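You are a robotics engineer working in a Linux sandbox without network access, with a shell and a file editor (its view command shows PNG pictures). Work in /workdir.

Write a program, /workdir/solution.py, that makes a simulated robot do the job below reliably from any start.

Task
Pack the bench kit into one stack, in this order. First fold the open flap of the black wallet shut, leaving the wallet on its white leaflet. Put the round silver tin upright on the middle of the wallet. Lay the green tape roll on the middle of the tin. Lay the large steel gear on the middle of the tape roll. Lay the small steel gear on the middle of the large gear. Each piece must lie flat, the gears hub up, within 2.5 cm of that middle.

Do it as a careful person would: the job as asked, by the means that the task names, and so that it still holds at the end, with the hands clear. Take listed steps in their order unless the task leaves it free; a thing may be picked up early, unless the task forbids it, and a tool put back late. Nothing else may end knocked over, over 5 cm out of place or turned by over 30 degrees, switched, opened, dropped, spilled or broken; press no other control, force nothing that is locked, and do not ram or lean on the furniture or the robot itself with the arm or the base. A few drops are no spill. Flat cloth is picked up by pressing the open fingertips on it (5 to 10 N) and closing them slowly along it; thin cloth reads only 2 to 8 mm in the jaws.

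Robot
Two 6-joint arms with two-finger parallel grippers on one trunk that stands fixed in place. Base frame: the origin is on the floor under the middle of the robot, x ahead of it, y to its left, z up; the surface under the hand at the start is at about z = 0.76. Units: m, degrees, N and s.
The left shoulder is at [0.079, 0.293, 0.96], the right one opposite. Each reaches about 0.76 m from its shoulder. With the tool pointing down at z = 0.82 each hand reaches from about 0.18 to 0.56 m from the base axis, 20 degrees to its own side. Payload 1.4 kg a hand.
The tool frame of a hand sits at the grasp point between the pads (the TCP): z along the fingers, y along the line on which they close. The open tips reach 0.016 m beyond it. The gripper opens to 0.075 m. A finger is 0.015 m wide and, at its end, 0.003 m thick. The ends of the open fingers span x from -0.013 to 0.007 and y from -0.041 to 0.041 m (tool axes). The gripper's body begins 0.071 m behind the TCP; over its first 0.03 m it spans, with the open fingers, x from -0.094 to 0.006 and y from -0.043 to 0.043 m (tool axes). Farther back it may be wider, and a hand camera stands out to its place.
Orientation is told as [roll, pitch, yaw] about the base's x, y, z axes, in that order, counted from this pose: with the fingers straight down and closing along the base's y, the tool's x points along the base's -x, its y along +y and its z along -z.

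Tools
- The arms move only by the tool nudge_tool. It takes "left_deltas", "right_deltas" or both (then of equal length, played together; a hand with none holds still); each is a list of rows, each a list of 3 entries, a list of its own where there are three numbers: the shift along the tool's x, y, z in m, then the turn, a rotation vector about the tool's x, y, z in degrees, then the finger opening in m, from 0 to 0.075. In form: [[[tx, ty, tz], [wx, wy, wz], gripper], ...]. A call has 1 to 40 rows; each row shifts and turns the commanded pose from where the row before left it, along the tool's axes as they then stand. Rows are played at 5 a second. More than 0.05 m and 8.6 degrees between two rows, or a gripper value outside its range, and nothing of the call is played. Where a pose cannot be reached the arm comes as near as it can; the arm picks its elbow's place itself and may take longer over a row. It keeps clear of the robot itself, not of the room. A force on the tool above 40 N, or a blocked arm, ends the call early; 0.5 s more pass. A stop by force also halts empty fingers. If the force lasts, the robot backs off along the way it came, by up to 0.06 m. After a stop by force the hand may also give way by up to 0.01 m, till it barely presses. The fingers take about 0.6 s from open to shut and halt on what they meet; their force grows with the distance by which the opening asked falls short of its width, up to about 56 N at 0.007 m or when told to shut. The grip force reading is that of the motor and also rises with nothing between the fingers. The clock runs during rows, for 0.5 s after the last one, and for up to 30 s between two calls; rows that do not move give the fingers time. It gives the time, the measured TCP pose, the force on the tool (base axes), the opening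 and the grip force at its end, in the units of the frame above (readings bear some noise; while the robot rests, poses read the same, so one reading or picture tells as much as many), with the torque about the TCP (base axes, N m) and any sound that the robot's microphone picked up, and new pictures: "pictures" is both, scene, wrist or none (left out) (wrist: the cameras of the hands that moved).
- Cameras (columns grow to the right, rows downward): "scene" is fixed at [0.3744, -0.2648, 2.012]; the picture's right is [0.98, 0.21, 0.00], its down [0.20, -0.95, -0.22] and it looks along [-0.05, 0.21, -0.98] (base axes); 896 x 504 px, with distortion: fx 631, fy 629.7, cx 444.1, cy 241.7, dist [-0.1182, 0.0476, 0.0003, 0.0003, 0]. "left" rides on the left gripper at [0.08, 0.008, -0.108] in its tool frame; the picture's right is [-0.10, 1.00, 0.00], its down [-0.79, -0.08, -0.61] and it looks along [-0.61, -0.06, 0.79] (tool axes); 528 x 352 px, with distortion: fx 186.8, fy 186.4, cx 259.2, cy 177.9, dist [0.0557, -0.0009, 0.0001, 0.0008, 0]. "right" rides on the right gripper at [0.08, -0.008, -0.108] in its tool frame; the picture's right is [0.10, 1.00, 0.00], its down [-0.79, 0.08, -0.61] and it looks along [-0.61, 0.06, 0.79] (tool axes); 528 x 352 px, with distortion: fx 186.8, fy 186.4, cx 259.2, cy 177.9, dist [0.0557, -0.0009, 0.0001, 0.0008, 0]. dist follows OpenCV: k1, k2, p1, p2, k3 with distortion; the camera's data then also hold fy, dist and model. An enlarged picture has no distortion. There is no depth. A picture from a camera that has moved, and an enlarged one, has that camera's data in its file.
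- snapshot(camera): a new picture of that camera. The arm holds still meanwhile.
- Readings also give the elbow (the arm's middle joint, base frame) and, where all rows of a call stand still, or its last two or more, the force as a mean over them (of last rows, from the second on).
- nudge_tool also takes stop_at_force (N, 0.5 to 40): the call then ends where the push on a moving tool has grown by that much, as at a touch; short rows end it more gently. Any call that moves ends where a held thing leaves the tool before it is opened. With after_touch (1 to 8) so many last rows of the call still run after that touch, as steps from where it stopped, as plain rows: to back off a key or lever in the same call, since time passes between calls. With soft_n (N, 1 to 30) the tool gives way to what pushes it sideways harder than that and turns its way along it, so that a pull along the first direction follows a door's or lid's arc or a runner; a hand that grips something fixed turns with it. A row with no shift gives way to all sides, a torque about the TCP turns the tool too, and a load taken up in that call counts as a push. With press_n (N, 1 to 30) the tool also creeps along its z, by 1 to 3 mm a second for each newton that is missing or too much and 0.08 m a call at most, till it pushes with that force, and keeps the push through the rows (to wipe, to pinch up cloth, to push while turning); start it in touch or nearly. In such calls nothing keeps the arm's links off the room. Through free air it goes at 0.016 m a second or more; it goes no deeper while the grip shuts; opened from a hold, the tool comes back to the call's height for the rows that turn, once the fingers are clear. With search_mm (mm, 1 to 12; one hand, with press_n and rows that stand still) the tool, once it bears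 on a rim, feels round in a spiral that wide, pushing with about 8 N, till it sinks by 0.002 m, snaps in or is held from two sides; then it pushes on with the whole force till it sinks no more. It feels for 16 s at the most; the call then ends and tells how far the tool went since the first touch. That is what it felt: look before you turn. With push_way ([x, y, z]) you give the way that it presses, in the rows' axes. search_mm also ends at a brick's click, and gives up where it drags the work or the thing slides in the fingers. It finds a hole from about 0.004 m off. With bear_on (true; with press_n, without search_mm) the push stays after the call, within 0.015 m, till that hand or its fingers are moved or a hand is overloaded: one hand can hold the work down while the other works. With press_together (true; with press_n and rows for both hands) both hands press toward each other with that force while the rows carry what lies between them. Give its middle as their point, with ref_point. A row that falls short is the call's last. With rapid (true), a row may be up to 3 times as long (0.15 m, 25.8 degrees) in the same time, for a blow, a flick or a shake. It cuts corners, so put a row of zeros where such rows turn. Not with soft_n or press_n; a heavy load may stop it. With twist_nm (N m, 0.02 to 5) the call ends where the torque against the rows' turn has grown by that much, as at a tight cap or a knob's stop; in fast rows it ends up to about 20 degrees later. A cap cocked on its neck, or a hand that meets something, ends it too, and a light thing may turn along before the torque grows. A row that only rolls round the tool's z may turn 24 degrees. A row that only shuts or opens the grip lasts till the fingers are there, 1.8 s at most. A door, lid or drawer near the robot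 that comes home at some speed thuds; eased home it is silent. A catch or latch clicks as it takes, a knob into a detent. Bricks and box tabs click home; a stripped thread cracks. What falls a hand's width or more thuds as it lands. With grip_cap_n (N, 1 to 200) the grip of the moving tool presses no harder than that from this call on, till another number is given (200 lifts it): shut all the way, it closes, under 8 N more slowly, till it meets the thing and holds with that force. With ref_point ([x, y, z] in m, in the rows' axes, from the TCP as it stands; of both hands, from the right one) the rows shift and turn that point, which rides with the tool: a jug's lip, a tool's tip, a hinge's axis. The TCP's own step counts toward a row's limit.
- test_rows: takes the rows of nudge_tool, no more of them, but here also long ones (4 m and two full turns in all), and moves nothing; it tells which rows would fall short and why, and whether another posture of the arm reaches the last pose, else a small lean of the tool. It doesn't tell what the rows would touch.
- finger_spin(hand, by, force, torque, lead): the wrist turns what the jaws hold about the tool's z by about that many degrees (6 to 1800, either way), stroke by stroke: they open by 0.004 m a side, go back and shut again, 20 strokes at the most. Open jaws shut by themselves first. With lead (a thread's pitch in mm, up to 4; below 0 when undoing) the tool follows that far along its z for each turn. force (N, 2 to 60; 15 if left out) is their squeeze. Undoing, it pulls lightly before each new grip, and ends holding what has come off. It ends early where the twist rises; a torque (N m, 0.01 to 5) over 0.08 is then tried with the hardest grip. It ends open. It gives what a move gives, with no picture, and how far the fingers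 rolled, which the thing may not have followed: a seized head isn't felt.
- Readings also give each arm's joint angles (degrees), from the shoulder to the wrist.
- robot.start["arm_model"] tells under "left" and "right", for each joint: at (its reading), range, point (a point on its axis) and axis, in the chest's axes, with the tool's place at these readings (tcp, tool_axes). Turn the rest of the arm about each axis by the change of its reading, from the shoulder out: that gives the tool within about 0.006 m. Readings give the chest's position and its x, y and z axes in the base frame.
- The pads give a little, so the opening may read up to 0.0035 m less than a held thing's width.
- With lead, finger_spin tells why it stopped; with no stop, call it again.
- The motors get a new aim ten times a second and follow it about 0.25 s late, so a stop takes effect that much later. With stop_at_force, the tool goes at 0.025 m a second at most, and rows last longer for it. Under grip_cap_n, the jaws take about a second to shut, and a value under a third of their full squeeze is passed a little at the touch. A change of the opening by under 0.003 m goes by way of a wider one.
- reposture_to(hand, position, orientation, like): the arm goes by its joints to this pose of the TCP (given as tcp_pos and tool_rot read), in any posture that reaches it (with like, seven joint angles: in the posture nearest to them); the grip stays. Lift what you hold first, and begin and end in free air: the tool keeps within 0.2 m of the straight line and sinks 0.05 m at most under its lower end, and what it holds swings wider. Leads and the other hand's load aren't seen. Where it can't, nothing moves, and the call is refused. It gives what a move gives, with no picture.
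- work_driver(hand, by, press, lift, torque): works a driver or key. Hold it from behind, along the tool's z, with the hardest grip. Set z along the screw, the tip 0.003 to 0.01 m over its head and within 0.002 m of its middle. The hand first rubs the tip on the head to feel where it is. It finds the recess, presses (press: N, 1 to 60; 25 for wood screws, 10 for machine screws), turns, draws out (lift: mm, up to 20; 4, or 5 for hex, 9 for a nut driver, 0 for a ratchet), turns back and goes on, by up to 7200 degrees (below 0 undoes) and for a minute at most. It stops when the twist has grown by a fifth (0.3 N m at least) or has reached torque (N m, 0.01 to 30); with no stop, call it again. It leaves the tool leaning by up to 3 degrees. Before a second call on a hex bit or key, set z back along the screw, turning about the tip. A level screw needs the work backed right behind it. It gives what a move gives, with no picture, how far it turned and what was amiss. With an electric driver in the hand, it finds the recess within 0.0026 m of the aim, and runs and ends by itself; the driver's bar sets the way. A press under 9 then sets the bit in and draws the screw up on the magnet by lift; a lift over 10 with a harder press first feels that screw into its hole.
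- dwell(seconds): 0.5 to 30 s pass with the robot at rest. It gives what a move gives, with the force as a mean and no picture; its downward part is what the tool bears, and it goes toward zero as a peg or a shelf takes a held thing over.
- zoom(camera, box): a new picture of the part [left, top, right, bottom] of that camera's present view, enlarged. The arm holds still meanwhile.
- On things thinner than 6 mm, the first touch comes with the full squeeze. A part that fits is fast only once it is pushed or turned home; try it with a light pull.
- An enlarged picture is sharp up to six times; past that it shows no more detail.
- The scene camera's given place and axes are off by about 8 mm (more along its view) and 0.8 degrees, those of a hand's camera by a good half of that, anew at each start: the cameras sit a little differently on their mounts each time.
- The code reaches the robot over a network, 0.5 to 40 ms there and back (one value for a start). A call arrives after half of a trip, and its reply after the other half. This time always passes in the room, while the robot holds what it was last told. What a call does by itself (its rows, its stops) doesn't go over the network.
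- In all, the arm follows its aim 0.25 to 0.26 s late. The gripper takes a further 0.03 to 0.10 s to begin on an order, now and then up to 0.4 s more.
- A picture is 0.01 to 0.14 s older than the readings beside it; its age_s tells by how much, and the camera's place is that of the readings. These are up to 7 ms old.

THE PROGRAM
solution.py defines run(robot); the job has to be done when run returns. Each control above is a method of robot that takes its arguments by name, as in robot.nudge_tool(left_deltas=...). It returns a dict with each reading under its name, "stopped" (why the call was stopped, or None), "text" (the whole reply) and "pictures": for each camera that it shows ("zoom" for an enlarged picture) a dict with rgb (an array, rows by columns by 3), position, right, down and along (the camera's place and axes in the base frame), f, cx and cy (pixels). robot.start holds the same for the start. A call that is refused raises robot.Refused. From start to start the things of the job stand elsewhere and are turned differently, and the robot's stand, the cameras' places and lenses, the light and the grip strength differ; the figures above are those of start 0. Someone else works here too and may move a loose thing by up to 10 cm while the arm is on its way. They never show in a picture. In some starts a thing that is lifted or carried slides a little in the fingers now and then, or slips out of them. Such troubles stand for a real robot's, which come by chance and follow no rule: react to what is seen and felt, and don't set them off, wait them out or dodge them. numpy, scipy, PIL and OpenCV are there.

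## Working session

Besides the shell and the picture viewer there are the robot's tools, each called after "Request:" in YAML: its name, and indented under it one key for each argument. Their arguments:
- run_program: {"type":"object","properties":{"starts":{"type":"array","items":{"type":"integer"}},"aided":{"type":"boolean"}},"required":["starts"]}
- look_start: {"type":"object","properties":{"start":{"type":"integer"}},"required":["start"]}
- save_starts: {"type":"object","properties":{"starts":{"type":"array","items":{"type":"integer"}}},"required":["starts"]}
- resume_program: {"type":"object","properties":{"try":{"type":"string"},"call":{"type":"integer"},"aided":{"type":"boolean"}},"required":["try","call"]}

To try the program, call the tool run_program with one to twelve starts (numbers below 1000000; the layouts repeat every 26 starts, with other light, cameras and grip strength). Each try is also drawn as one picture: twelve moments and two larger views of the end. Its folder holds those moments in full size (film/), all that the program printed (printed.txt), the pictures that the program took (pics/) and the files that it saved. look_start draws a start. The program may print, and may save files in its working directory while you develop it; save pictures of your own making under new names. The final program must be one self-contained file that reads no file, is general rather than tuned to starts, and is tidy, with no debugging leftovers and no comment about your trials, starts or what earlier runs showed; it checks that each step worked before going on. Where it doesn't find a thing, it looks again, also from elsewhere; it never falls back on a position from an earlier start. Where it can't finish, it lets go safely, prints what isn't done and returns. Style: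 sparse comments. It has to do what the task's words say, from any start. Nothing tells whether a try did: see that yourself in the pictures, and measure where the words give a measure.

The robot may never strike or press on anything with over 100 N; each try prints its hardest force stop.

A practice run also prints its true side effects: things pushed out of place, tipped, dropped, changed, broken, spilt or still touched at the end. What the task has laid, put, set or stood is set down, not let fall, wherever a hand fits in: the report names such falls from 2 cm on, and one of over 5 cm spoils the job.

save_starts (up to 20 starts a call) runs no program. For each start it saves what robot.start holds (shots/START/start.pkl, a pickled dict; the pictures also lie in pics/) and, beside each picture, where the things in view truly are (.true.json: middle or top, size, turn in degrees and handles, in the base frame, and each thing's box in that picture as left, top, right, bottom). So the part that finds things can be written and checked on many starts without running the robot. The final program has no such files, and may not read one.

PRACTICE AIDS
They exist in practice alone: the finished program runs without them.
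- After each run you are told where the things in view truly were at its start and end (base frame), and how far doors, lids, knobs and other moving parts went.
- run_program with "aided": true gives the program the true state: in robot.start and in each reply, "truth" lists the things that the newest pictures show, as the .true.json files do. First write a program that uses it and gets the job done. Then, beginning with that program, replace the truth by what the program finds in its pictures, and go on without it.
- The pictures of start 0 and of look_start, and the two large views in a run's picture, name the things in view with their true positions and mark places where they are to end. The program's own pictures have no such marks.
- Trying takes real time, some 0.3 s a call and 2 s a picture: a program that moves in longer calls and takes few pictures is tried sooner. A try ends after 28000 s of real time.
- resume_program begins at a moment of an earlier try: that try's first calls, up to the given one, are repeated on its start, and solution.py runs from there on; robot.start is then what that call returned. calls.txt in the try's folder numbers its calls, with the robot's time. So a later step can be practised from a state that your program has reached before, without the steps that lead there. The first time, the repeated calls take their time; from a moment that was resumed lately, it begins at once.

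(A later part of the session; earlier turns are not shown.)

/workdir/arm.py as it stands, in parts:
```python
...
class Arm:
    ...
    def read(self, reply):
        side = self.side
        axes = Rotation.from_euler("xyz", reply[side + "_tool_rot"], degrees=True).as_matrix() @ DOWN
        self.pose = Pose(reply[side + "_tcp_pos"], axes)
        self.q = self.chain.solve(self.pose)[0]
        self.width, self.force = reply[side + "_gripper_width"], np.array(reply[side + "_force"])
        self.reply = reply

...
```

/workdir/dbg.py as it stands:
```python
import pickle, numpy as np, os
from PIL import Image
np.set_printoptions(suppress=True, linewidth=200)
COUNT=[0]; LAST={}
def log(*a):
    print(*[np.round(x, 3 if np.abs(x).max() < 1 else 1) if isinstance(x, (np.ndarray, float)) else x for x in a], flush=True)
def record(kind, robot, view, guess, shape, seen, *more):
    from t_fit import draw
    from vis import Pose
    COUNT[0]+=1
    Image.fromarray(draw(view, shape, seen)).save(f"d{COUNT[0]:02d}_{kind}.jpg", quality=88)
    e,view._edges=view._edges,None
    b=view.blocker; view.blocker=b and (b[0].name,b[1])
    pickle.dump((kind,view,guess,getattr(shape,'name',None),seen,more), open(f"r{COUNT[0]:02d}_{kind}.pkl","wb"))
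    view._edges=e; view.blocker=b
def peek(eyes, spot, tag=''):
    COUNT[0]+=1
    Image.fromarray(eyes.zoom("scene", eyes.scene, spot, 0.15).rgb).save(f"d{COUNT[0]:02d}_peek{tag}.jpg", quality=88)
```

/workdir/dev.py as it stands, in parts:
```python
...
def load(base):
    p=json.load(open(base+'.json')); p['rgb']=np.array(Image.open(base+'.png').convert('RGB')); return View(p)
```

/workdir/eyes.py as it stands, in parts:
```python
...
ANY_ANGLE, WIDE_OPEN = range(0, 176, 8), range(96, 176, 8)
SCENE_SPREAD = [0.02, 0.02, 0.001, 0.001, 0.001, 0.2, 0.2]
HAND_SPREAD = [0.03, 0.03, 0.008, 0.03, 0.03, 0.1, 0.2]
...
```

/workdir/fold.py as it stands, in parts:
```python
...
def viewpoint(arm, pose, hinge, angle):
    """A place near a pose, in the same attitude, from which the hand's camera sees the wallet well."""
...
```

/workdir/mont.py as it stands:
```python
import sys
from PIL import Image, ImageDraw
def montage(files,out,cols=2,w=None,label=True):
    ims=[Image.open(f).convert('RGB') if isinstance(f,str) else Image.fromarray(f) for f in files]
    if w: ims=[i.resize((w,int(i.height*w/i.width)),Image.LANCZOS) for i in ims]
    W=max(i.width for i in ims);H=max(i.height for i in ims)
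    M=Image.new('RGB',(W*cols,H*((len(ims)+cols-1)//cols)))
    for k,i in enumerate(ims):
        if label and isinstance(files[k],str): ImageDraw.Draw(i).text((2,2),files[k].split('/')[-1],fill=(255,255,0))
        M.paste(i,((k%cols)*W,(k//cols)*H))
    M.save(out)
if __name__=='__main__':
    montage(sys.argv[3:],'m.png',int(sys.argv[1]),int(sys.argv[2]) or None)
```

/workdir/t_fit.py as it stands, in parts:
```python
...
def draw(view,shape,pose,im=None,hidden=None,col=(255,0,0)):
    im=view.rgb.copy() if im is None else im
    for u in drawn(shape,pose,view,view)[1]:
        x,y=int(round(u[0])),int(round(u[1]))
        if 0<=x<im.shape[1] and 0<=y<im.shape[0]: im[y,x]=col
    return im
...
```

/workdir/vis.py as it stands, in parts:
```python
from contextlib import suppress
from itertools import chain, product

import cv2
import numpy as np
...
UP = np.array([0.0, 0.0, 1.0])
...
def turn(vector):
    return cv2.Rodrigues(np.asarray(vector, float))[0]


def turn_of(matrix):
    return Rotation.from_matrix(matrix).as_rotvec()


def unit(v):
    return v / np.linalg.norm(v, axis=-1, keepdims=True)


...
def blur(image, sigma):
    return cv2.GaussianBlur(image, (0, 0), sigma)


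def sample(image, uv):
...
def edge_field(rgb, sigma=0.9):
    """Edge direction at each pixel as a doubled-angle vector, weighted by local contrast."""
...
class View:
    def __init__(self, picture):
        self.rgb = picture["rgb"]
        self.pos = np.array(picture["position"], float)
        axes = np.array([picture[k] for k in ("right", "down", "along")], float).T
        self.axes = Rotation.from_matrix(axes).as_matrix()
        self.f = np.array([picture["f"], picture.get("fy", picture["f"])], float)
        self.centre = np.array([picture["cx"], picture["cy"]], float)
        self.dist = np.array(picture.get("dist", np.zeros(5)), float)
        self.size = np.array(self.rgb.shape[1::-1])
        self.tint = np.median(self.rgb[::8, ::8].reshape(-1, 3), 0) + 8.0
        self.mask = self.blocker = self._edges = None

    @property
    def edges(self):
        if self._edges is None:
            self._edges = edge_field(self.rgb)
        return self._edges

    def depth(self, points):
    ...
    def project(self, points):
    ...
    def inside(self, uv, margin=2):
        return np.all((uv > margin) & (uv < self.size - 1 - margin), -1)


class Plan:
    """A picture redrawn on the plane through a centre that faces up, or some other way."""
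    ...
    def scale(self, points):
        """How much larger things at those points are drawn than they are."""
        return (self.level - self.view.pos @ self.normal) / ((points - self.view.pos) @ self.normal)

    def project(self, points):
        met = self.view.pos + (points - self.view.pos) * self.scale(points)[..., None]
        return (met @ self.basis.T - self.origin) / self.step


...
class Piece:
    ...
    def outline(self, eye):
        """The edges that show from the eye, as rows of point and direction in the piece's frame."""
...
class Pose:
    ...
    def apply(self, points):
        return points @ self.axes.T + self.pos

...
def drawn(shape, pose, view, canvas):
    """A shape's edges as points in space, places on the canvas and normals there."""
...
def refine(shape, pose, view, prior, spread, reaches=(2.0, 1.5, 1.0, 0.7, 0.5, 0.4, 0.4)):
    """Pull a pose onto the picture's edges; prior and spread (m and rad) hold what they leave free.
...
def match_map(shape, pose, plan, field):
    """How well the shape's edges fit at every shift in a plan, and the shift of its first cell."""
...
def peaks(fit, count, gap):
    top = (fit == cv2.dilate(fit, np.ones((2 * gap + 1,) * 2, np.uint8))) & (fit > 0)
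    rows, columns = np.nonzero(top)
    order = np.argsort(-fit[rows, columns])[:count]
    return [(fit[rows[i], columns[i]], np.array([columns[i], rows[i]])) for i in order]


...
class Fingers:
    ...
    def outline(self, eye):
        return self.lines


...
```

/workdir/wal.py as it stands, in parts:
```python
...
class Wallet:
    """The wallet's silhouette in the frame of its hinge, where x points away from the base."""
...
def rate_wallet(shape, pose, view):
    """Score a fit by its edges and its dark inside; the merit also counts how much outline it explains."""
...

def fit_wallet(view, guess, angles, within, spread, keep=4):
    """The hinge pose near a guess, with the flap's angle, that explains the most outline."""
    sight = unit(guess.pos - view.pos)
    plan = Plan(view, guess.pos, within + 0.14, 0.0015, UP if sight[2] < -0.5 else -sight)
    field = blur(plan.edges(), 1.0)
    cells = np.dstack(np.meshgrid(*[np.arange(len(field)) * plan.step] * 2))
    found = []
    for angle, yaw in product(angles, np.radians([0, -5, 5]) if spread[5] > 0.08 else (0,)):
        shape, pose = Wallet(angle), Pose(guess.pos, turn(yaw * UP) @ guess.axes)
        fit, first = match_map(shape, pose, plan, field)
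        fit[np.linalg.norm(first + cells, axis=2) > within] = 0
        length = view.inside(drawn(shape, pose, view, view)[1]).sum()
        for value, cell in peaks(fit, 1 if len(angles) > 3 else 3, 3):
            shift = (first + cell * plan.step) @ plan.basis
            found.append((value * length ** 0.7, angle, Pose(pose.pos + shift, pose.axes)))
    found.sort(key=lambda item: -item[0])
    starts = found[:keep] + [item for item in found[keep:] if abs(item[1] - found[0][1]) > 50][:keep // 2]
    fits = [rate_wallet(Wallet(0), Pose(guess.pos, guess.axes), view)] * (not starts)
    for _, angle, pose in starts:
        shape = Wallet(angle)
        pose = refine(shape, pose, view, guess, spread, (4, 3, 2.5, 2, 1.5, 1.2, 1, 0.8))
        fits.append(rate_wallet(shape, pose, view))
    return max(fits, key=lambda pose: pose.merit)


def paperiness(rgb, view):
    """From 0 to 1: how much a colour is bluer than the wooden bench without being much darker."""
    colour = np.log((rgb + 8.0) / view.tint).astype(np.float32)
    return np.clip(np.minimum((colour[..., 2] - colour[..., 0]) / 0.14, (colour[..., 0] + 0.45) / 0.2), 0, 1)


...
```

```bash
cd /workdir && for s in 1 3 4 6 10 17 20 21; do echo "== $s"; cat runs/020_start$s/log.txt | grep -v "^found" | tail -12; ls runs/020_start$s; done 2>&1 | cut -c1-260
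```

```text
== 1
fingers left 0.99 [ 0.3 -0.9 -4.2]
fingers right 0.991 [-2.3 -4.5  6.1]
scene wallet 0.823 [ 0.657 -0.061  0.771] yaw -81.8 angle 173.7
wallet right 0.844 off [14.8 22.8 -0.8] angle 149.6 skew [-1.1 -0.4  1. ]
{'side': 'right', 'turned': 0, 'tilt': 62, 'spin': -70, 'across': 0.022, 'slant': np.float64(0.31), 'gap': 45, 'room': 45, 'low': 30, 'risk': 12.5} (15, 40, 45, 0, 16) 60.0
wallet left 0.862 off [ 9.4 14.6  6.3] angle 150.0 skew [-0.2 -0.4  3.8]
wallet right 0.527 off [6.6 3.1 0.9] angle 155.5 skew [ 0.3 -0.3  1.6]
calls.txt
d01_scene.jpg
d02_hand.jpg
d03_hand.jpg
d04_hand.jpg
d05_peek.jpg
film
film.png
log.txt
pics
printed.txt
r01_scene.pkl
r02_hand.pkl
r03_hand.pkl
r04_hand.pkl
solution.py
== 3
fingers left 0.996 [0.1 2.  7.2]
fingers right 0.994 [ 5.4 -4.7 -2.7]
scene wallet 0.814 [ 0.62  -0.089  0.772] yaw -78.5 angle 157.8
wallet right 0.725 off [6.2 9.6 8.3] angle 154.2 skew [-1.3 -0.5 -0.4]
{'side': 'right', 'turned': 20, 'tilt': 69, 'spin': 90, 'across': 0.022, 'slant': np.float64(0.43), 'gap': 41, 'room': 13, 'low': 25, 'risk': 13.6} (-15, 40, 45, 0, 15) 60.0
wallet left 0.722 off [-0.8 -0.   1.1] angle 149.7 skew [ 0.4 -1.   1.6]
wallet right 0.664 off [-5.7 -0.4  5.8] angle 150.5 skew [-3.   1.9  0.2]
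calls.txt
d01_scene.jpg
d02_hand.jpg
d03_hand.jpg
d04_hand.jpg
d05_peek.jpg
film
film.png
log.txt
pics
printed.txt
r01_scene.pkl
r02_hand.pkl
r03_hand.pkl
r04_hand.pkl
solution.py
== 4
fingers left 0.994 [-0.1  0.9 -4.6]
fingers right 0.995 [ 1.   0.4 -1.7]
scene wallet 0.766 [ 0.389 -0.094  0.771] yaw 144.2 angle 153.7
wallet right 0.835 off [-14.2   1.   -8.1] angle 148.1 skew [ 0.8 -2.1  5.4]
{'side': 'left', 'turned': -10, 'tilt': 46, 'spin': -70, 'across': 0.022, 'slant': np.float64(0.28), 'gap': 50, 'room': 33, 'low': 33, 'risk': 10.2} (60, 28, -90, 0, 39) 60.0
wallet left 0.567 off [  0.1 -21.6   5.4] angle 149.2 skew [2.3 0.1 1.1]
calls.txt
d01_scene.jpg
d02_hand.jpg
d03_hand.jpg
d04_peek.jpg
film
film.png
log.txt
pics
printed.txt
r01_scene.pkl
r02_hand.pkl
r03_hand.pkl
solution.py
== 6
fingers left 0.88 [-0.8  3.2 -1.1]
fingers right 0.994 [-0.8 -0.9  1.6]
scene wallet 0.822 [0.45  0.493 0.772] yaw 68.7 angle 152.6
wallet left 0.839 off [5.  8.  1.8] angle 150.9 skew [-1.8 -1.5  1.4]
{'side': 'left', 'turned': -60, 'tilt': 54, 'spin': 70, 'across': -0.03, 'slant': np.float64(0.48), 'gap': 46, 'room': 25, 'low': 31, 'risk': 16.4} None 150.9
wallet left 0.633 off [ -7.6   5.1 -10.5] angle 148.8 skew [-0.5 -1.3  1.1]
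calls.txt
d01_scene.jpg
d02_hand.jpg
d03_hand.jpg
d04_peek.jpg
film
film.png
log.txt
pics
printed.txt
r01_scene.pkl
r02_hand.pkl
r03_hand.pkl
solution.py
== 10
fingers left 0.98 [-1.3  0.9  6.5]
fingers right 0.996 [-8.5  1.2  6.4]
scene wallet 0.903 [ 0.469 -0.056  0.771] yaw -167.9 angle 154.5
wallet right 0.754 off [  5.2 -20.8 -10.5] angle 142.4 skew [ 0.4 -0.8 -3.6]
{'side': 'right', 'turned': 10, 'tilt': 54, 'spin': 70, 'across': 0, 'slant': np.float64(0.09), 'gap': 51, 'room': 22, 'low': 35, 'risk': 3.8} (-30, 40, 90, -0.018, 16) 60.0
wallet left 0.875 off [ 21.3 -11.7   4.1] angle 150.4 skew [ 1.8  1.9 -0.1]
wallet right 0.576 off [-14.5 -25.8   4.4] angle 134.5 skew [ 1.4 -0.8 -1.6]
calls.txt
d01_scene.jpg
d02_hand.jpg
d03_hand.jpg
d04_hand.jpg
d05_peek.jpg
film
film.png
log.txt
pics
printed.txt
r01_scene.pkl
r02_hand.pkl
r03_hand.pkl
r04_hand.pkl
solution.py
== 17
fingers left 0.994 [-2.8 -0.5  1.6]
fingers right 0.996 [-3.4 -0.8  9.7]
scene wallet 0.879 [0.677 0.069 0.771] yaw 0.604 angle 156.7
wallet left 0.94 off [-14.6  12.3  -4.3] angle 148.5 skew [-1.9 -1.   3.4]
{'side': 'left', 'turned': -20, 'tilt': 69, 'spin': 50, 'across': -0.03, 'slant': np.float64(1.5), 'gap': 21, 'room': 5, 'low': 18, 'risk': 40.2} (15, 40, -90, -0.018, 31) 75.0
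wallet right 0.764 off [-20.2   9.3  -5.6] angle 150.4 skew [ 0.3 -2.8  1. ]
wallet left 0.674 off [ 4.6 -7.5 -5.5] angle 150.4 skew [-0.827 -0.001  0.658]
calls.txt
d01_scene.jpg
d02_hand.jpg
d03_hand.jpg
d04_hand.jpg
d05_peek.jpg
film
film.png
log.txt
pics
printed.txt
r01_scene.pkl
r02_hand.pkl
r03_hand.pkl
r04_hand.pkl
solution.py
== 20
scene wallet 0.931 [0.644 0.018 0.771] yaw -22.6 angle 156.7
wallet left 0.981 off [ 20.  -12.9   7.4] angle 146.8 skew [-0.9  0.2  2.7]
{'side': 'right', 'turned': 20, 'tilt': 69, 'spin': -50, 'across': 0.03, 'slant': np.float64(0.69), 'gap': 41, 'room': 5, 'low': 34, 'risk': 17.6} (-15, 40, -90, 0, 18) 60.0
wallet right 0.157 off [-18.5   8.3   1.7] angle 161.1 skew [-0.168  0.069 -0.975]
Traceback (most recent call last):
  File "solution.py", line 15, in run
    f.prepare(arm,sight)
    ~~~~~~~~~^^^^^^^^^^^
  File "/workdir/task.py", line 88, in prepare
    raise Failed("the flap is not where it was seen")
arm.Failed: the flap is not where it was seen

calls.txt
d01_scene.jpg
d02_hand.jpg
d03_hand.jpg
film
film.png
log.txt
pics
printed.txt
r01_scene.pkl
r02_hand.pkl
r03_hand.pkl
solution.py
== 21
scene wallet 0.77 [ 0.635 -0.068  0.771] yaw 27.2 angle 154.5
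wallet right 0.849 off [19.4 14.5  4.9] angle 148.7 skew [ 0.7  0.3 -2. ]
{'side': 'left', 'turned': -10, 'tilt': 69, 'spin': 50, 'across': -0.03, 'slant': np.float64(0.72), 'gap': 40, 'room': 14, 'low': 30, 'risk': 17.5} (0, 40, -45, -0.018, 69) 60.0
wallet left 0.295 off [21.3  6.4 -6. ] angle 151.5 skew [-0.7 -0.4 -2.7]
Traceback (most recent call last):
  File "solution.py", line 15, in run
    f.prepare(arm,sight)
    ~~~~~~~~~^^^^^^^^^^^
  File "/workdir/task.py", line 88, in prepare
    raise Failed("the flap is not where it was seen")
arm.Failed: the flap is not where it was seen

calls.txt
d01_scene.jpg
d02_hand.jpg
d03_hand.jpg
film
film.png
log.txt
pics
printed.txt
r01_scene.pkl
r02_hand.pkl
r03_hand.pkl
solution.py
```

```bash
cd /workdir && F=""; for s in 1 3 4 6 10 17 20 21; do F="$F $(ls runs/020_start$s/d*_hand.jpg | tail -1)"; done; python3 mont.py 4 450 $F
```

```text
(no output)
```

View /workdir/m.png

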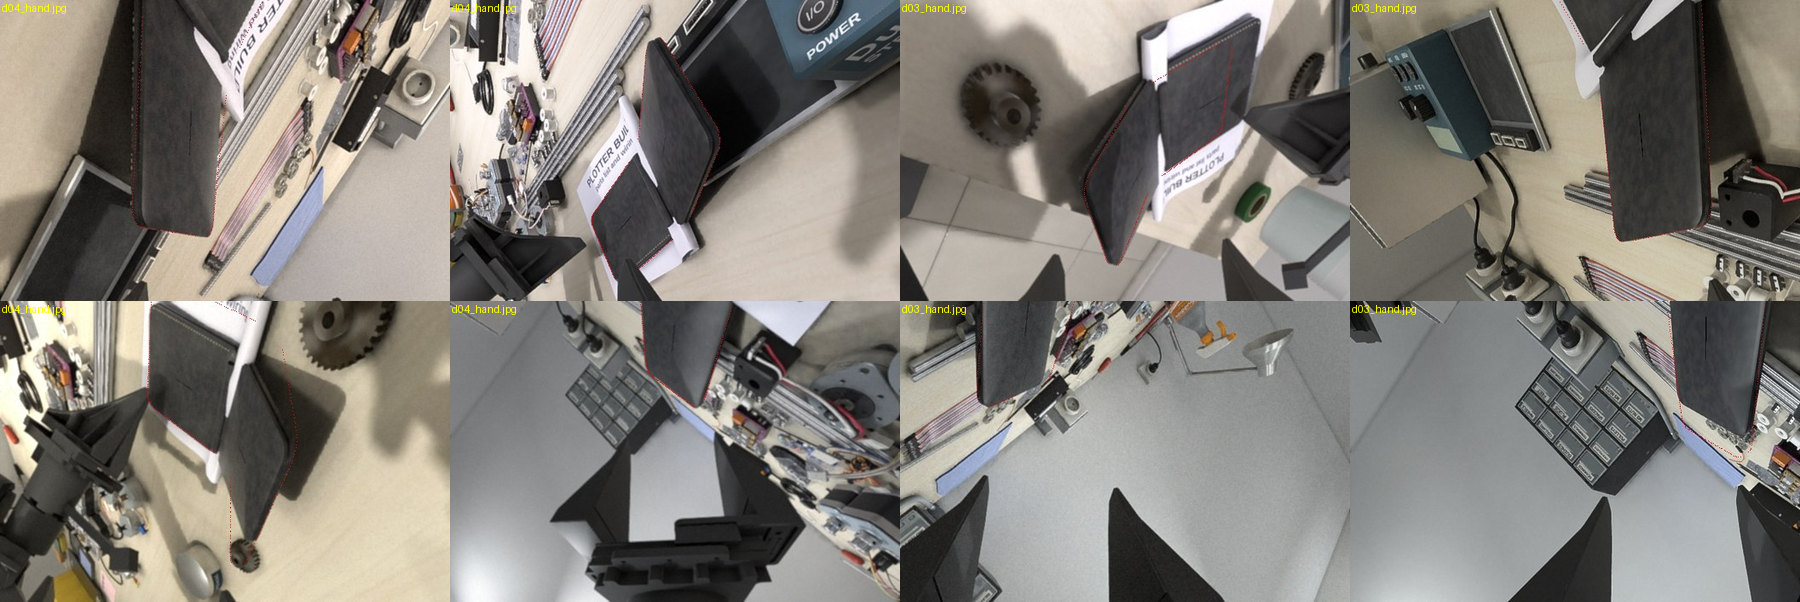

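```bash
cd /workdir
cat > t_brute.py <<'E'
import pickle,sys,glob,time
from eyes import *
from t_fit import draw
from mont import montage
ims=[]
rng=np.random.default_rng(0)
for f in sys.argv[1:]:
    kind,view,guess,name,seen,(angles,within)=pickle.load(open(f,'rb'))
    fits=[]
    t=time.time()
    for i in range(60):
        sh=Wallet(rng.uniform(143,157))
        base=seen if i%2 else guess
        p=Pose(base.pos+rng.normal(size=3)*[.012,.012,.006],turn(rng.normal(size=3)*[.02,.02,.04])@guess.axes)
        p=refine(sh,p,view,guess,HAND_SPREAD,(8,6,4,3,2.5,2,1.5,1.2,1,0.8))
        fits.append(rate_wallet(sh,p,view))
    fits.sort(key=lambda p:-p.merit)
    b=fits[0]
    print(f,'old %.2f %.2f %.0f'%(seen.score,seen.merit,seen.angle),'new %.2f %.2f %.0f'%(b.score,b.merit,b.angle),np.round((b.pos-guess.pos)*1e3,1),np.round(np.degrees(turn_of(b.axes@guess.axes.T)),1),[round(p.merit,2) for p in fits[:8]],'%.0fs'%(time.time()-t))
    ims+=[draw(view,Wallet(seen.angle),seen),draw(view,Wallet(b.angle),b)]
montage(ims,'m.png',4)
E
python3 t_brute.py runs/020_start10/r0[24]_hand.pkl runs/020_start4/r0[23]_hand.pkl runs/020_start3/r0[24]_hand.pkl
```

```text
runs/020_start10/r02_hand.pkl old 0.75 0.62 142 new 0.85 0.78 147 [  3.8 -19.8  -9.9] [-2.3  0.1  2.5] [np.float64(0.78), np.float64(0.78), np.float64(0.62), np.float64(0.59), np.float64(0.45), np.float64(0.45), np.float64(0.45), np.float64(0.44)] 1s
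runs/020_start10/r04_hand.pkl old 0.58 0.31 135 new 0.54 0.28 145 [ -6.7 -21.6  -2.7] [-0.3  1.2  3.5] [np.float64(0.28), np.float64(0.26), np.float64(0.26), np.float64(0.26), np.float64(0.26), np.float64(0.26), np.float64(0.21), np.float64(0.21)] 1s
runs/020_start4/r02_hand.pkl old 0.84 0.89 148 new 0.89 0.98 150 [-11.7   3.4 -10.4] [-3.3  3.2 -5.7] [np.float64(0.98), np.float64(0.89), np.float64(0.89), np.float64(0.89), np.float64(0.89), np.float64(0.72), np.float64(0.72), np.float64(0.7)] 1s
runs/020_start4/r03_hand.pkl old 0.57 0.36 149 new 0.64 0.46 156 [  8.  -12.5  16.8] [-0.6  2.   0.4] [np.float64(0.46), np.float64(0.37), np.float64(0.33), np.float64(0.32), np.float64(0.3), np.float64(0.3), np.float64(0.3), np.float64(0.3)] 1s
runs/020_start3/r02_hand.pkl old 0.73 0.69 154 new 0.78 0.78 151 [3.1 6.9 9.9] [ 2.3 -0.6 -1.2] [np.float64(0.78), np.float64(0.74), np.float64(0.74), np.float64(0.74), np.float64(0.74), np.float64(0.74), np.float64(0.74), np.float64(0.74)] 1s
runs/020_start3/r04_hand.pkl old 0.66 0.45 151 new 0.66 0.45 150 [-5.8 -0.5  5.9] [ 3.  -1.9 -0.2] [np.float64(0.45), np.float64(0.45), np.float64(0.45), np.float64(0.45), np.float64(0.45), np.float64(0.45), np.float64(0.45), np.float64(0.45)] 1s
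```

View /workdir/m.png

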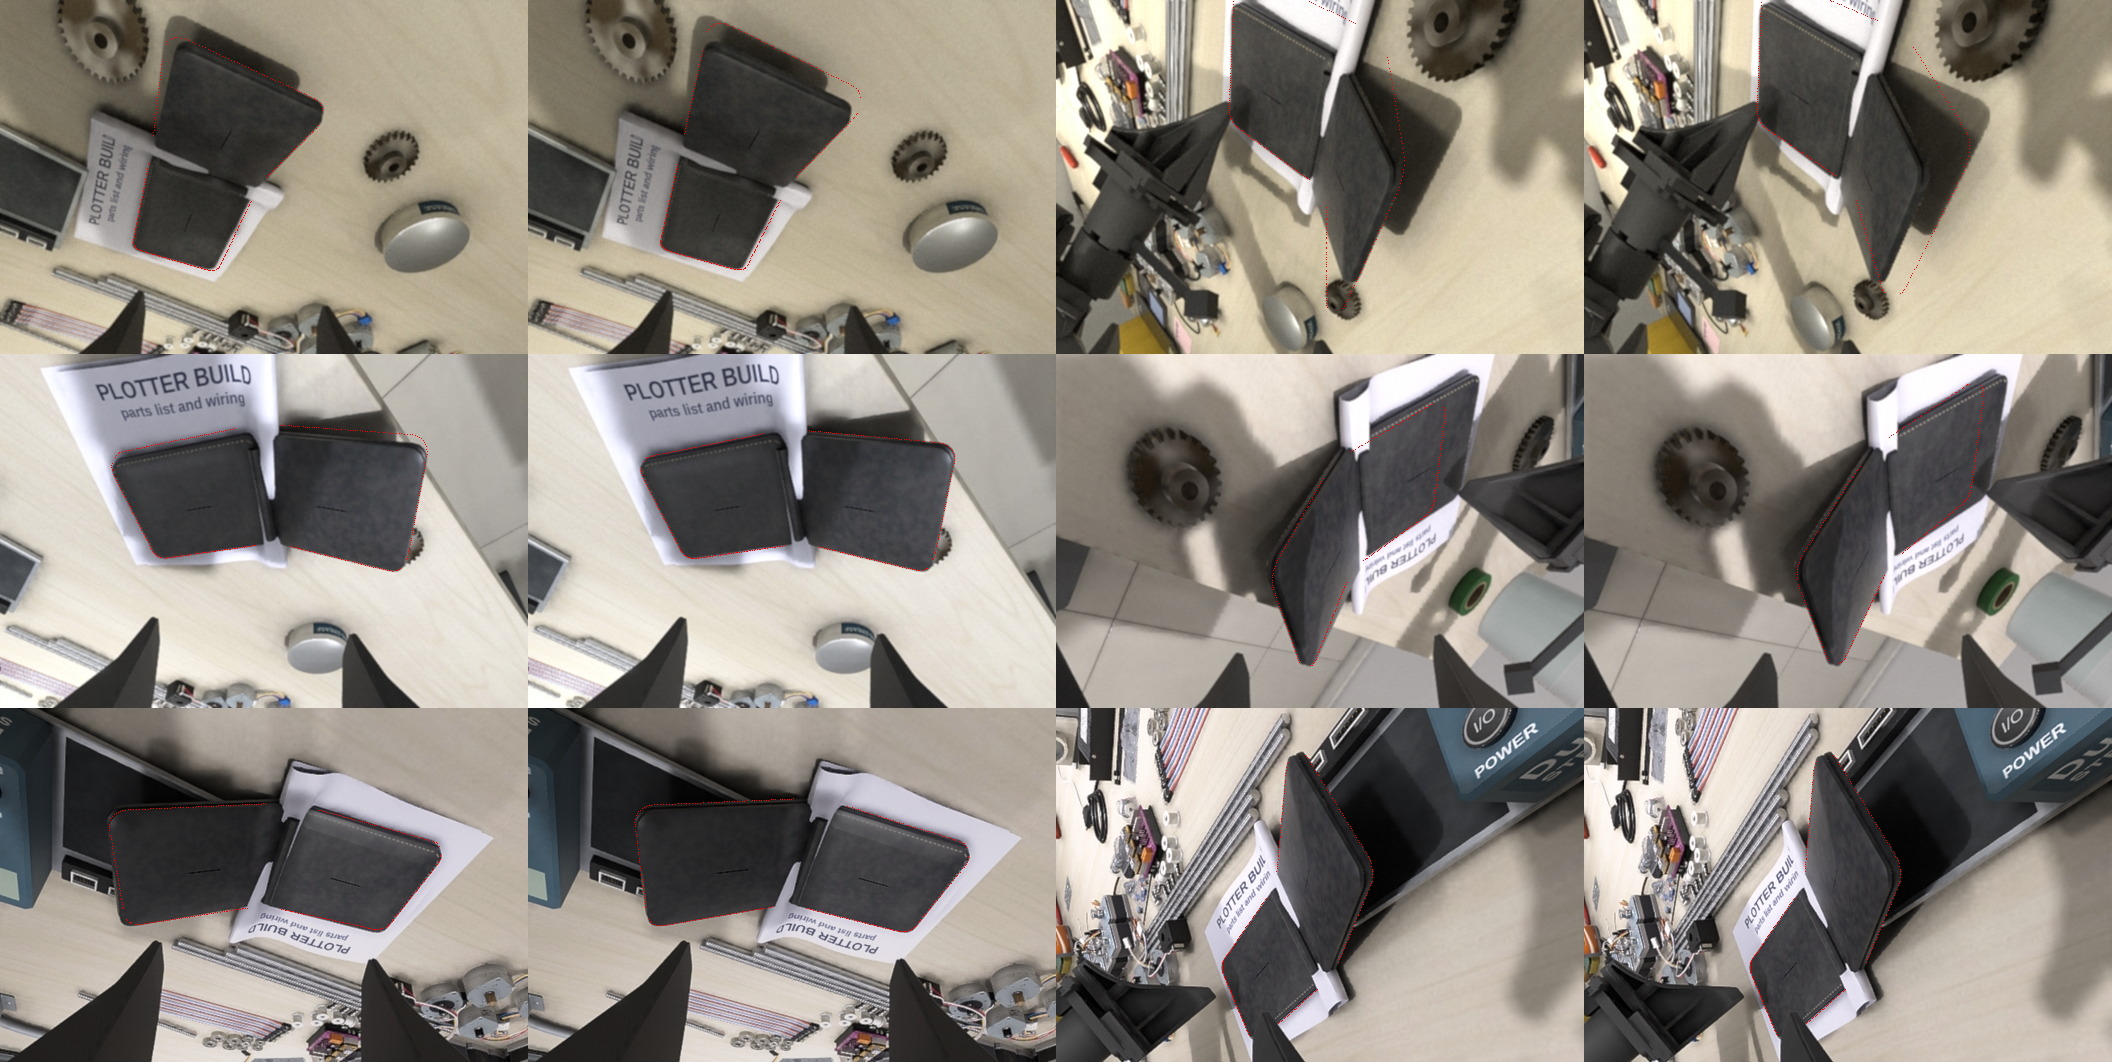

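```bash
cd /workdir && cat > t_chroma.py <<'E'
import pickle,sys,glob,time
from eyes import *
from mont import montage
ims=[]
for f in sys.argv[1:]:
    kind,view,guess,name,seen,more=pickle.load(open(f,'rb'))
    c=np.log(blur(view.rgb.astype(np.float32),1.2)+6)
    sh=Wallet(seen.angle)
    uv=view.project(seen.apply(np.vstack([s.apply(sh.face) for s in sh.slabs])));uv=uv[view.inside(uv)]
    own=np.median(sample(c,uv),0); print(f,np.exp(own)-6,np.std(sample(c[...,0]-c[...,2],uv)),np.percentile(sample(c.mean(2),uv),[5,50,95]))
    d=c-own; ch=d[...,0]-d[...,2]
    ims+=[view.rgb,np.dstack([np.clip(128+ch*500,0,255)]*3).astype(np.uint8)]
montage(ims,'m.png',6,340)
E
python3 t_chroma.py runs/020_start10/r0[24]_hand.pkl runs/020_start4/r0[23]_hand.pkl runs/020_start3/r0[24]_hand.pkl runs/020_start{1,6,17,20,21}/r02_hand.pkl runs/020_start1/r04_hand.pkl
```

```text
runs/020_start10/r02_hand.pkl [49.890827 48.644356 45.800762] 0.02053038 [3.75223975 3.99035203 4.22063365]
runs/020_start10/r04_hand.pkl [64.58164  63.222847 59.912163] 0.055494905 [3.7418771  4.22711945 4.8136014 ]
runs/020_start4/r02_hand.pkl [58.12393 58.7575  61.04709] 0.02529236 [3.97086769 4.18168545 4.37608557]
runs/020_start4/r03_hand.pkl [69.15115 67.79369 71.04605] 0.018198904 [3.88139809 4.32196999 4.47223828]
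runs/020_start3/r02_hand.pkl [52.550243 51.205006 53.490196] 0.013207782 [3.74095566 4.06744623 4.34879243]
runs/020_start3/r04_hand.pkl [61.36297  60.104195 63.250443] 0.01698413 [4.04369066 4.21061897 4.48934982]
runs/020_start1/r02_hand.pkl [56.51446  53.873024 52.10081 ] 0.016199235 [3.67468312 4.09526539 4.27755182]
runs/020_start6/r02_hand.pkl [71.76205 70.59783 67.0193 ] 0.012127808 [3.82334769 4.32957816 4.50832105]
runs/020_start17/r02_hand.pkl [50.696533 51.79669  53.726627] 0.012894043 [3.81370773 4.06308985 4.35866408]
runs/020_start20/r02_hand.pkl [58.618507 59.64537  60.138084] 0.0121391155 [3.93941733 4.18244696 4.52343426]
runs/020_start21/r02_hand.pkl [60.15783 63.06804 65.53695] 0.011136776 [3.93638656 4.23070121 4.61148527]
runs/020_start1/r04_hand.pkl [65.30686  62.031097 60.182762] 0.019656023 [4.02377646 4.22496629 4.53682239]
```

View /workdir/m.png

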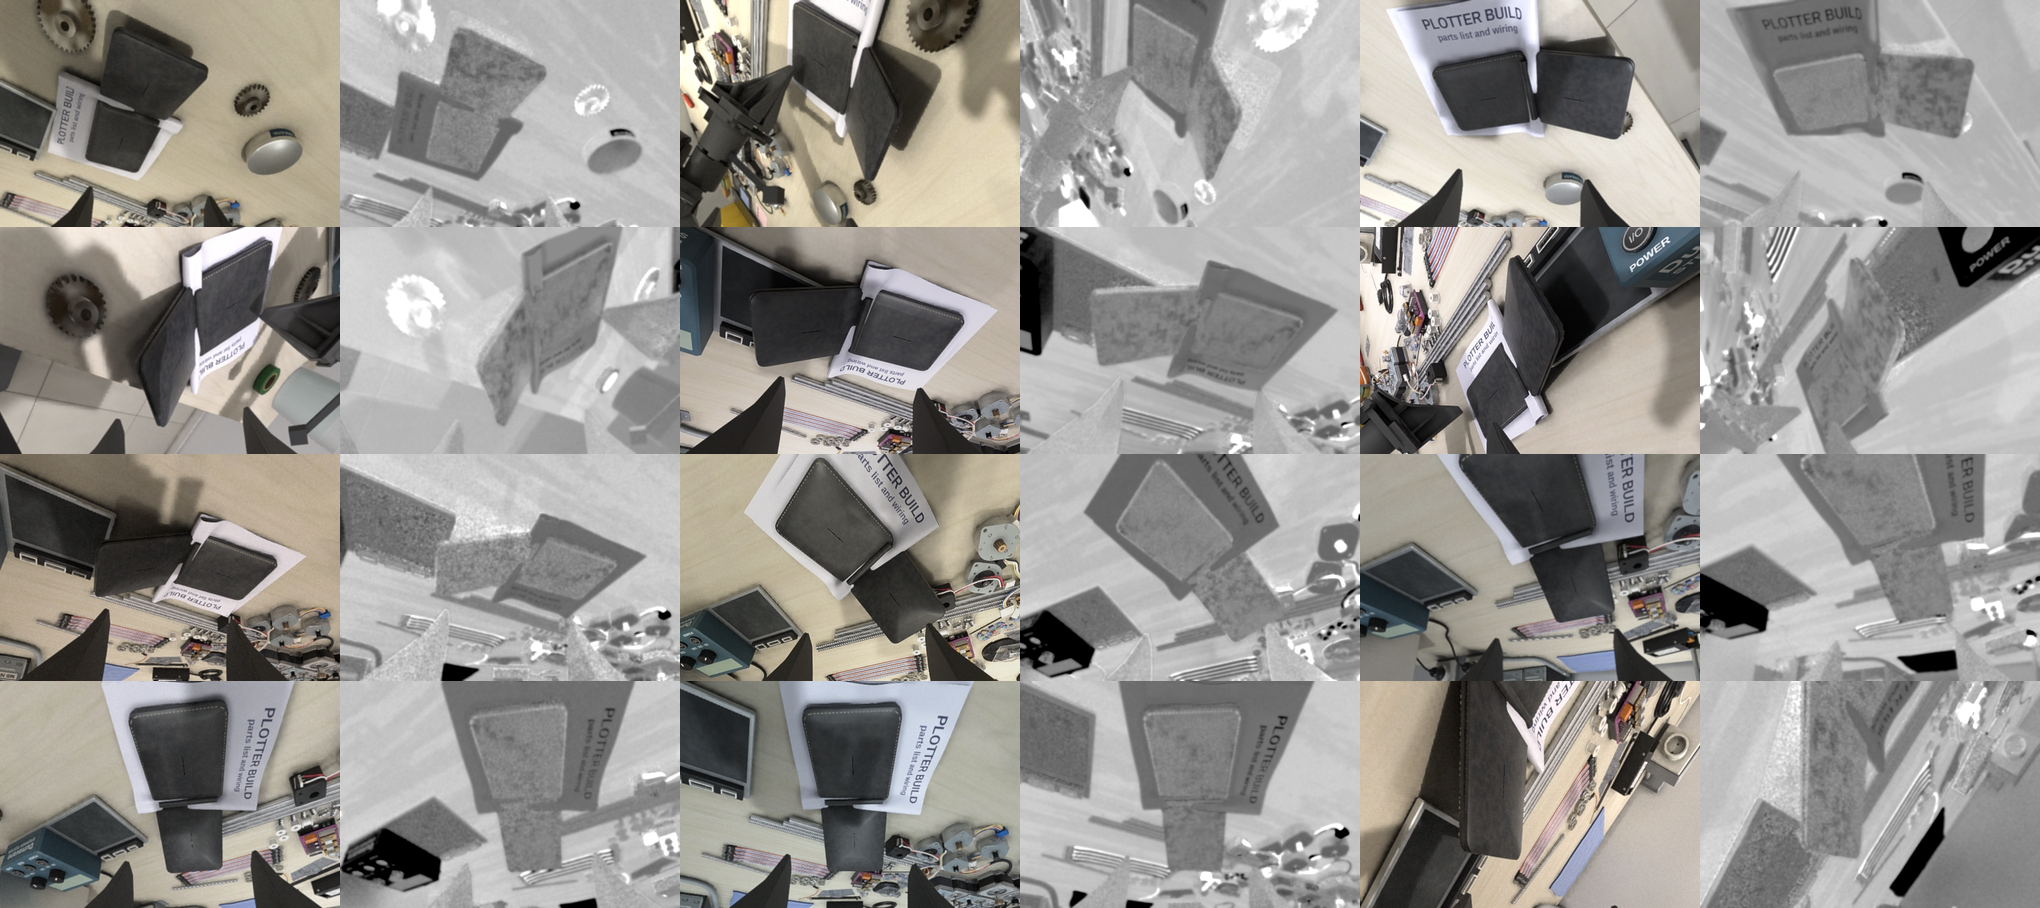

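```bash
cd /workdir && python3 - <<'E'
s=open('wal.py').read()
old=s[s.index('def fit_wallet'):s.index('def paperiness')]
new='''def unshadowed(view, guess):
    """The view with the brown shadows on the bench lightened, so that they do not pass for grey leather."""
    colour = blur(np.log(view.rgb + np.float32(6)), 1.0)
    warmth = colour[..., 0] - colour[..., 2]
    uv = view.project(guess.apply(Wallet(0).slabs[0].apply(Wallet.face)))
    uv = uv[view.inside(uv)]
    if len(uv) < 20:
        return view
    light = sample(colour.mean(2), uv)
    own = np.median(sample(warmth, uv)[light <= np.median(light)])
    view = copy(view)
    lift = np.clip((warmth - own - 0.04) / 0.1, 0, 1)[..., None]
    view.rgb = (view.rgb + lift * np.maximum(3 * np.exp(light.min()) + 20 - view.rgb, 0)).clip(0, 255).astype(np.uint8)
    view.forget_edges()
    return view


def fit_wallet(view, guess, angles, within, spread, keep=4):
    """The hinge pose near a guess, with the flap's angle, that explains the most outline."""
    view = unshadowed(view, guess) if max(angles) > 20 else view
    sight = unit(guess.pos - view.pos)
    plan = Plan(view, guess.pos, within + 0.14, 0.0015, UP if sight[2] < -0.5 else -sight)
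    field = blur(plan.edges(), 1.0)
    cells = np.dstack(np.meshgrid(*[np.arange(len(field)) * plan.step] * 2))
    depths = (0, -0.011, 0.011) if spread[2] > 0.003 else (0,)
    found = []
    for angle, yaw, depth in product(angles, np.radians([0, -4.5, 4.5]), depths):
        shape, pose = Wallet(angle), Pose(guess.pos + depth * plan.normal, turn(yaw * UP) @ guess.axes)
        fit, first = match_map(shape, pose, plan, field)
        fit[np.linalg.norm(first + cells, axis=2) > within] = 0
        length = view.inside(drawn(shape, pose, view, view)[1]).sum()
        for value, cell in peaks(fit, 1 if len(angles) > 3 else 3, 3):
            shift = (first + cell * plan.step) @ plan.basis / plan.scale(pose.pos)
            found.append((value * length ** 0.7, angle, Pose(pose.pos + shift, pose.axes)))
    found.sort(key=lambda item: -item[0])
    starts = found[:keep] + [item for item in found[keep:] if abs(item[1] - found[0][1]) > 50][:keep // 2]
    fits = [rate_wallet(Wallet(0), Pose(guess.pos, guess.axes), view)] * (not starts)
    for _, angle, pose in starts:
        shape = Wallet(angle)
        pose = refine(shape, pose, view, guess, spread, (4, 3, 2.5, 2, 1.5, 1.2, 1, 0.8))
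        fits.append(rate_wallet(shape, pose, view))
    return max(fits, key=lambda pose: pose.merit)


'''
s=s.replace(old,new).replace("    view.forget_edges()\n","    view.edges = edge_field(view.rgb)\n")
open('wal.py','w').write(s)
s=open('vis.py').read()
s=s.replace("from contextlib import suppress\n","from contextlib import suppress\nfrom copy import copy\nfrom functools import cached_property\n")
s=s.replace('''self.mask = self.blocker = self._edges = None

    @property
    def edges(self):
        if self._edges is None:
            self._edges = edge_field(self.rgb)
        return self._edges
''','''self.mask = self.blocker = None

    @cached_property
    def edges(self):
        return edge_field(self.rgb)
''')
open('vis.py','w').write(s)
s=open('dbg.py').read()
s=s.replace("e,view._edges=view._edges,None","view.__dict__.pop('edges',None)").replace("view._edges=e; ","")
open('dbg.py','w').write(s)
E
cat > t_refit.py <<'E'
import pickle,sys,glob,time
from eyes import *
from t_fit import draw
from mont import montage
ims=[]
for f in sys.argv[1:]:
    kind,view,guess,name,seen,more=pickle.load(open(f,'rb'))
    t=time.time()
    if kind=='hand':
        angles,within=more
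        if len(angles)==3: angles=[143,150,157]
        b=fit_wallet(view,guess,angles,within,HAND_SPREAD,24)
    else: b=fit_wallet(view,Pose(guess.pos,guess.axes),WIDE_OPEN,.01,SCENE_SPREAD,8)
    print(f[5:],'old %.2f %.2f %.0f'%(seen.score,seen.merit,seen.angle),'new %.2f %.2f %.0f'%(b.score,b.merit,b.angle),np.round((b.pos-guess.pos)*1e3,1),np.round(np.degrees(turn_of(b.axes@guess.axes.T)),1),'%.1fs'%(time.time()-t))
    ims+=[draw(unshadowed(view,guess),Wallet(b.angle),b)]
montage(ims,'m.png',5,400)
E
python3 t_refit.py runs/020_start*/r*_hand.pkl
```

```text
020_start1/r02_hand.pkl old 0.84 0.83 150 new 0.82 0.79 151 [15.4 23.6 -1.4] [ 1.  -0.1 -1. ] 1.9s
020_start1/r03_hand.pkl old 0.86 0.89 150 new 0.82 0.83 150 [ 9.3 14.7  6.4] [ 0.2  0.4 -3.8] 0.9s
020_start1/r04_hand.pkl old 0.53 0.19 156 new 0.59 0.23 153 [ 3.4  2.3 -0.9] [-0.8  1.8 -2.2] 0.8s
020_start10/r02_hand.pkl old 0.75 0.62 142 new 0.99 0.96 147 [ 13.3 -17.8 -18.8] [-2.5  0.8  2.5] 1.6s
020_start10/r03_hand.pkl old 0.88 0.88 150 new 0.97 1.03 152 [ 23.5 -13.1   3.1] [-0.9 -1.2  0.8] 0.9s
020_start10/r04_hand.pkl old 0.58 0.31 135 new 0.54 0.28 147 [ 11.2  -9.4 -11.2] [0.2 1.8 2.9] 0.8s
020_start17/r02_hand.pkl old 0.94 0.80 149 new 0.94 0.82 149 [-12.5  12.1  -4.5] [ 1.9  1.3 -3.6] 2.0s
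020_start17/r03_hand.pkl old 0.76 0.72 150 new 0.84 0.84 151 [-20.1   9.4  -5.5] [-0.4  2.6 -1. ] 0.9s
020_start17/r04_hand.pkl old 0.67 0.25 150 new 0.67 0.25 151 [ 4.5 -7.4 -5.2] [ 0.9  0.  -0.7] 0.7s
020_start20/r02_hand.pkl old 0.98 1.10 147 new 0.99 1.12 147 [ 19.9 -12.9   7.4] [ 1.1 -0.1 -2.7] 2.1s
020_start20/r03_hand.pkl old 0.16 -0.06 161 new 0.44 0.07 163 [ 3.6 15.6 -4.2] [-0.4  0.2  0.9] 0.7s
020_start21/r02_hand.pkl old 0.85 0.88 149 new 0.93 1.01 148 [19.3 14.3  4.6] [-0.7  0.1  1.9] 1.8s
020_start21/r03_hand.pkl old 0.30 -0.00 152 new 0.51 0.14 159 [ 3.   2.1 -5.7] [ 0.7  0.3 -3.3] 0.8s
020_start3/r02_hand.pkl old 0.73 0.69 154 new 0.82 0.84 156 [7.2 8.8 9.6] [1.2 1.7 1.1] 1.9s
020_start3/r03_hand.pkl old 0.72 0.66 150 new 0.76 0.73 150 [-0.9 -0.2  1.3] [-0.5  1.  -1.7] 0.9s
020_start3/r04_hand.pkl old 0.66 0.45 151 new 0.80 0.62 152 [-0.  10.4 -0.1] [ 2.5  0.4 -0.1] 0.7s
020_start4/r02_hand.pkl old 0.84 0.89 148 new 0.83 0.88 149 [ -7.2   3.2 -17.4] [-2.1  2.3 -5.6] 1.7s
020_start4/r03_hand.pkl old 0.57 0.36 149 new 0.68 0.53 154 [  2.4 -28.1   5.8] [-1.1  1.7  0.1] 0.8s
020_start6/r02_hand.pkl old 0.84 0.91 151 new 0.89 1.00 149 [5.9 7.7 0.2] [ 1.1  1.6 -1.9] 1.8s
020_start6/r03_hand.pkl old 0.63 0.28 149 new 0.65 0.28 150 [-12.1   5.4  -7.7] [ 1.7  2.  -0.9] 0.9s
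```

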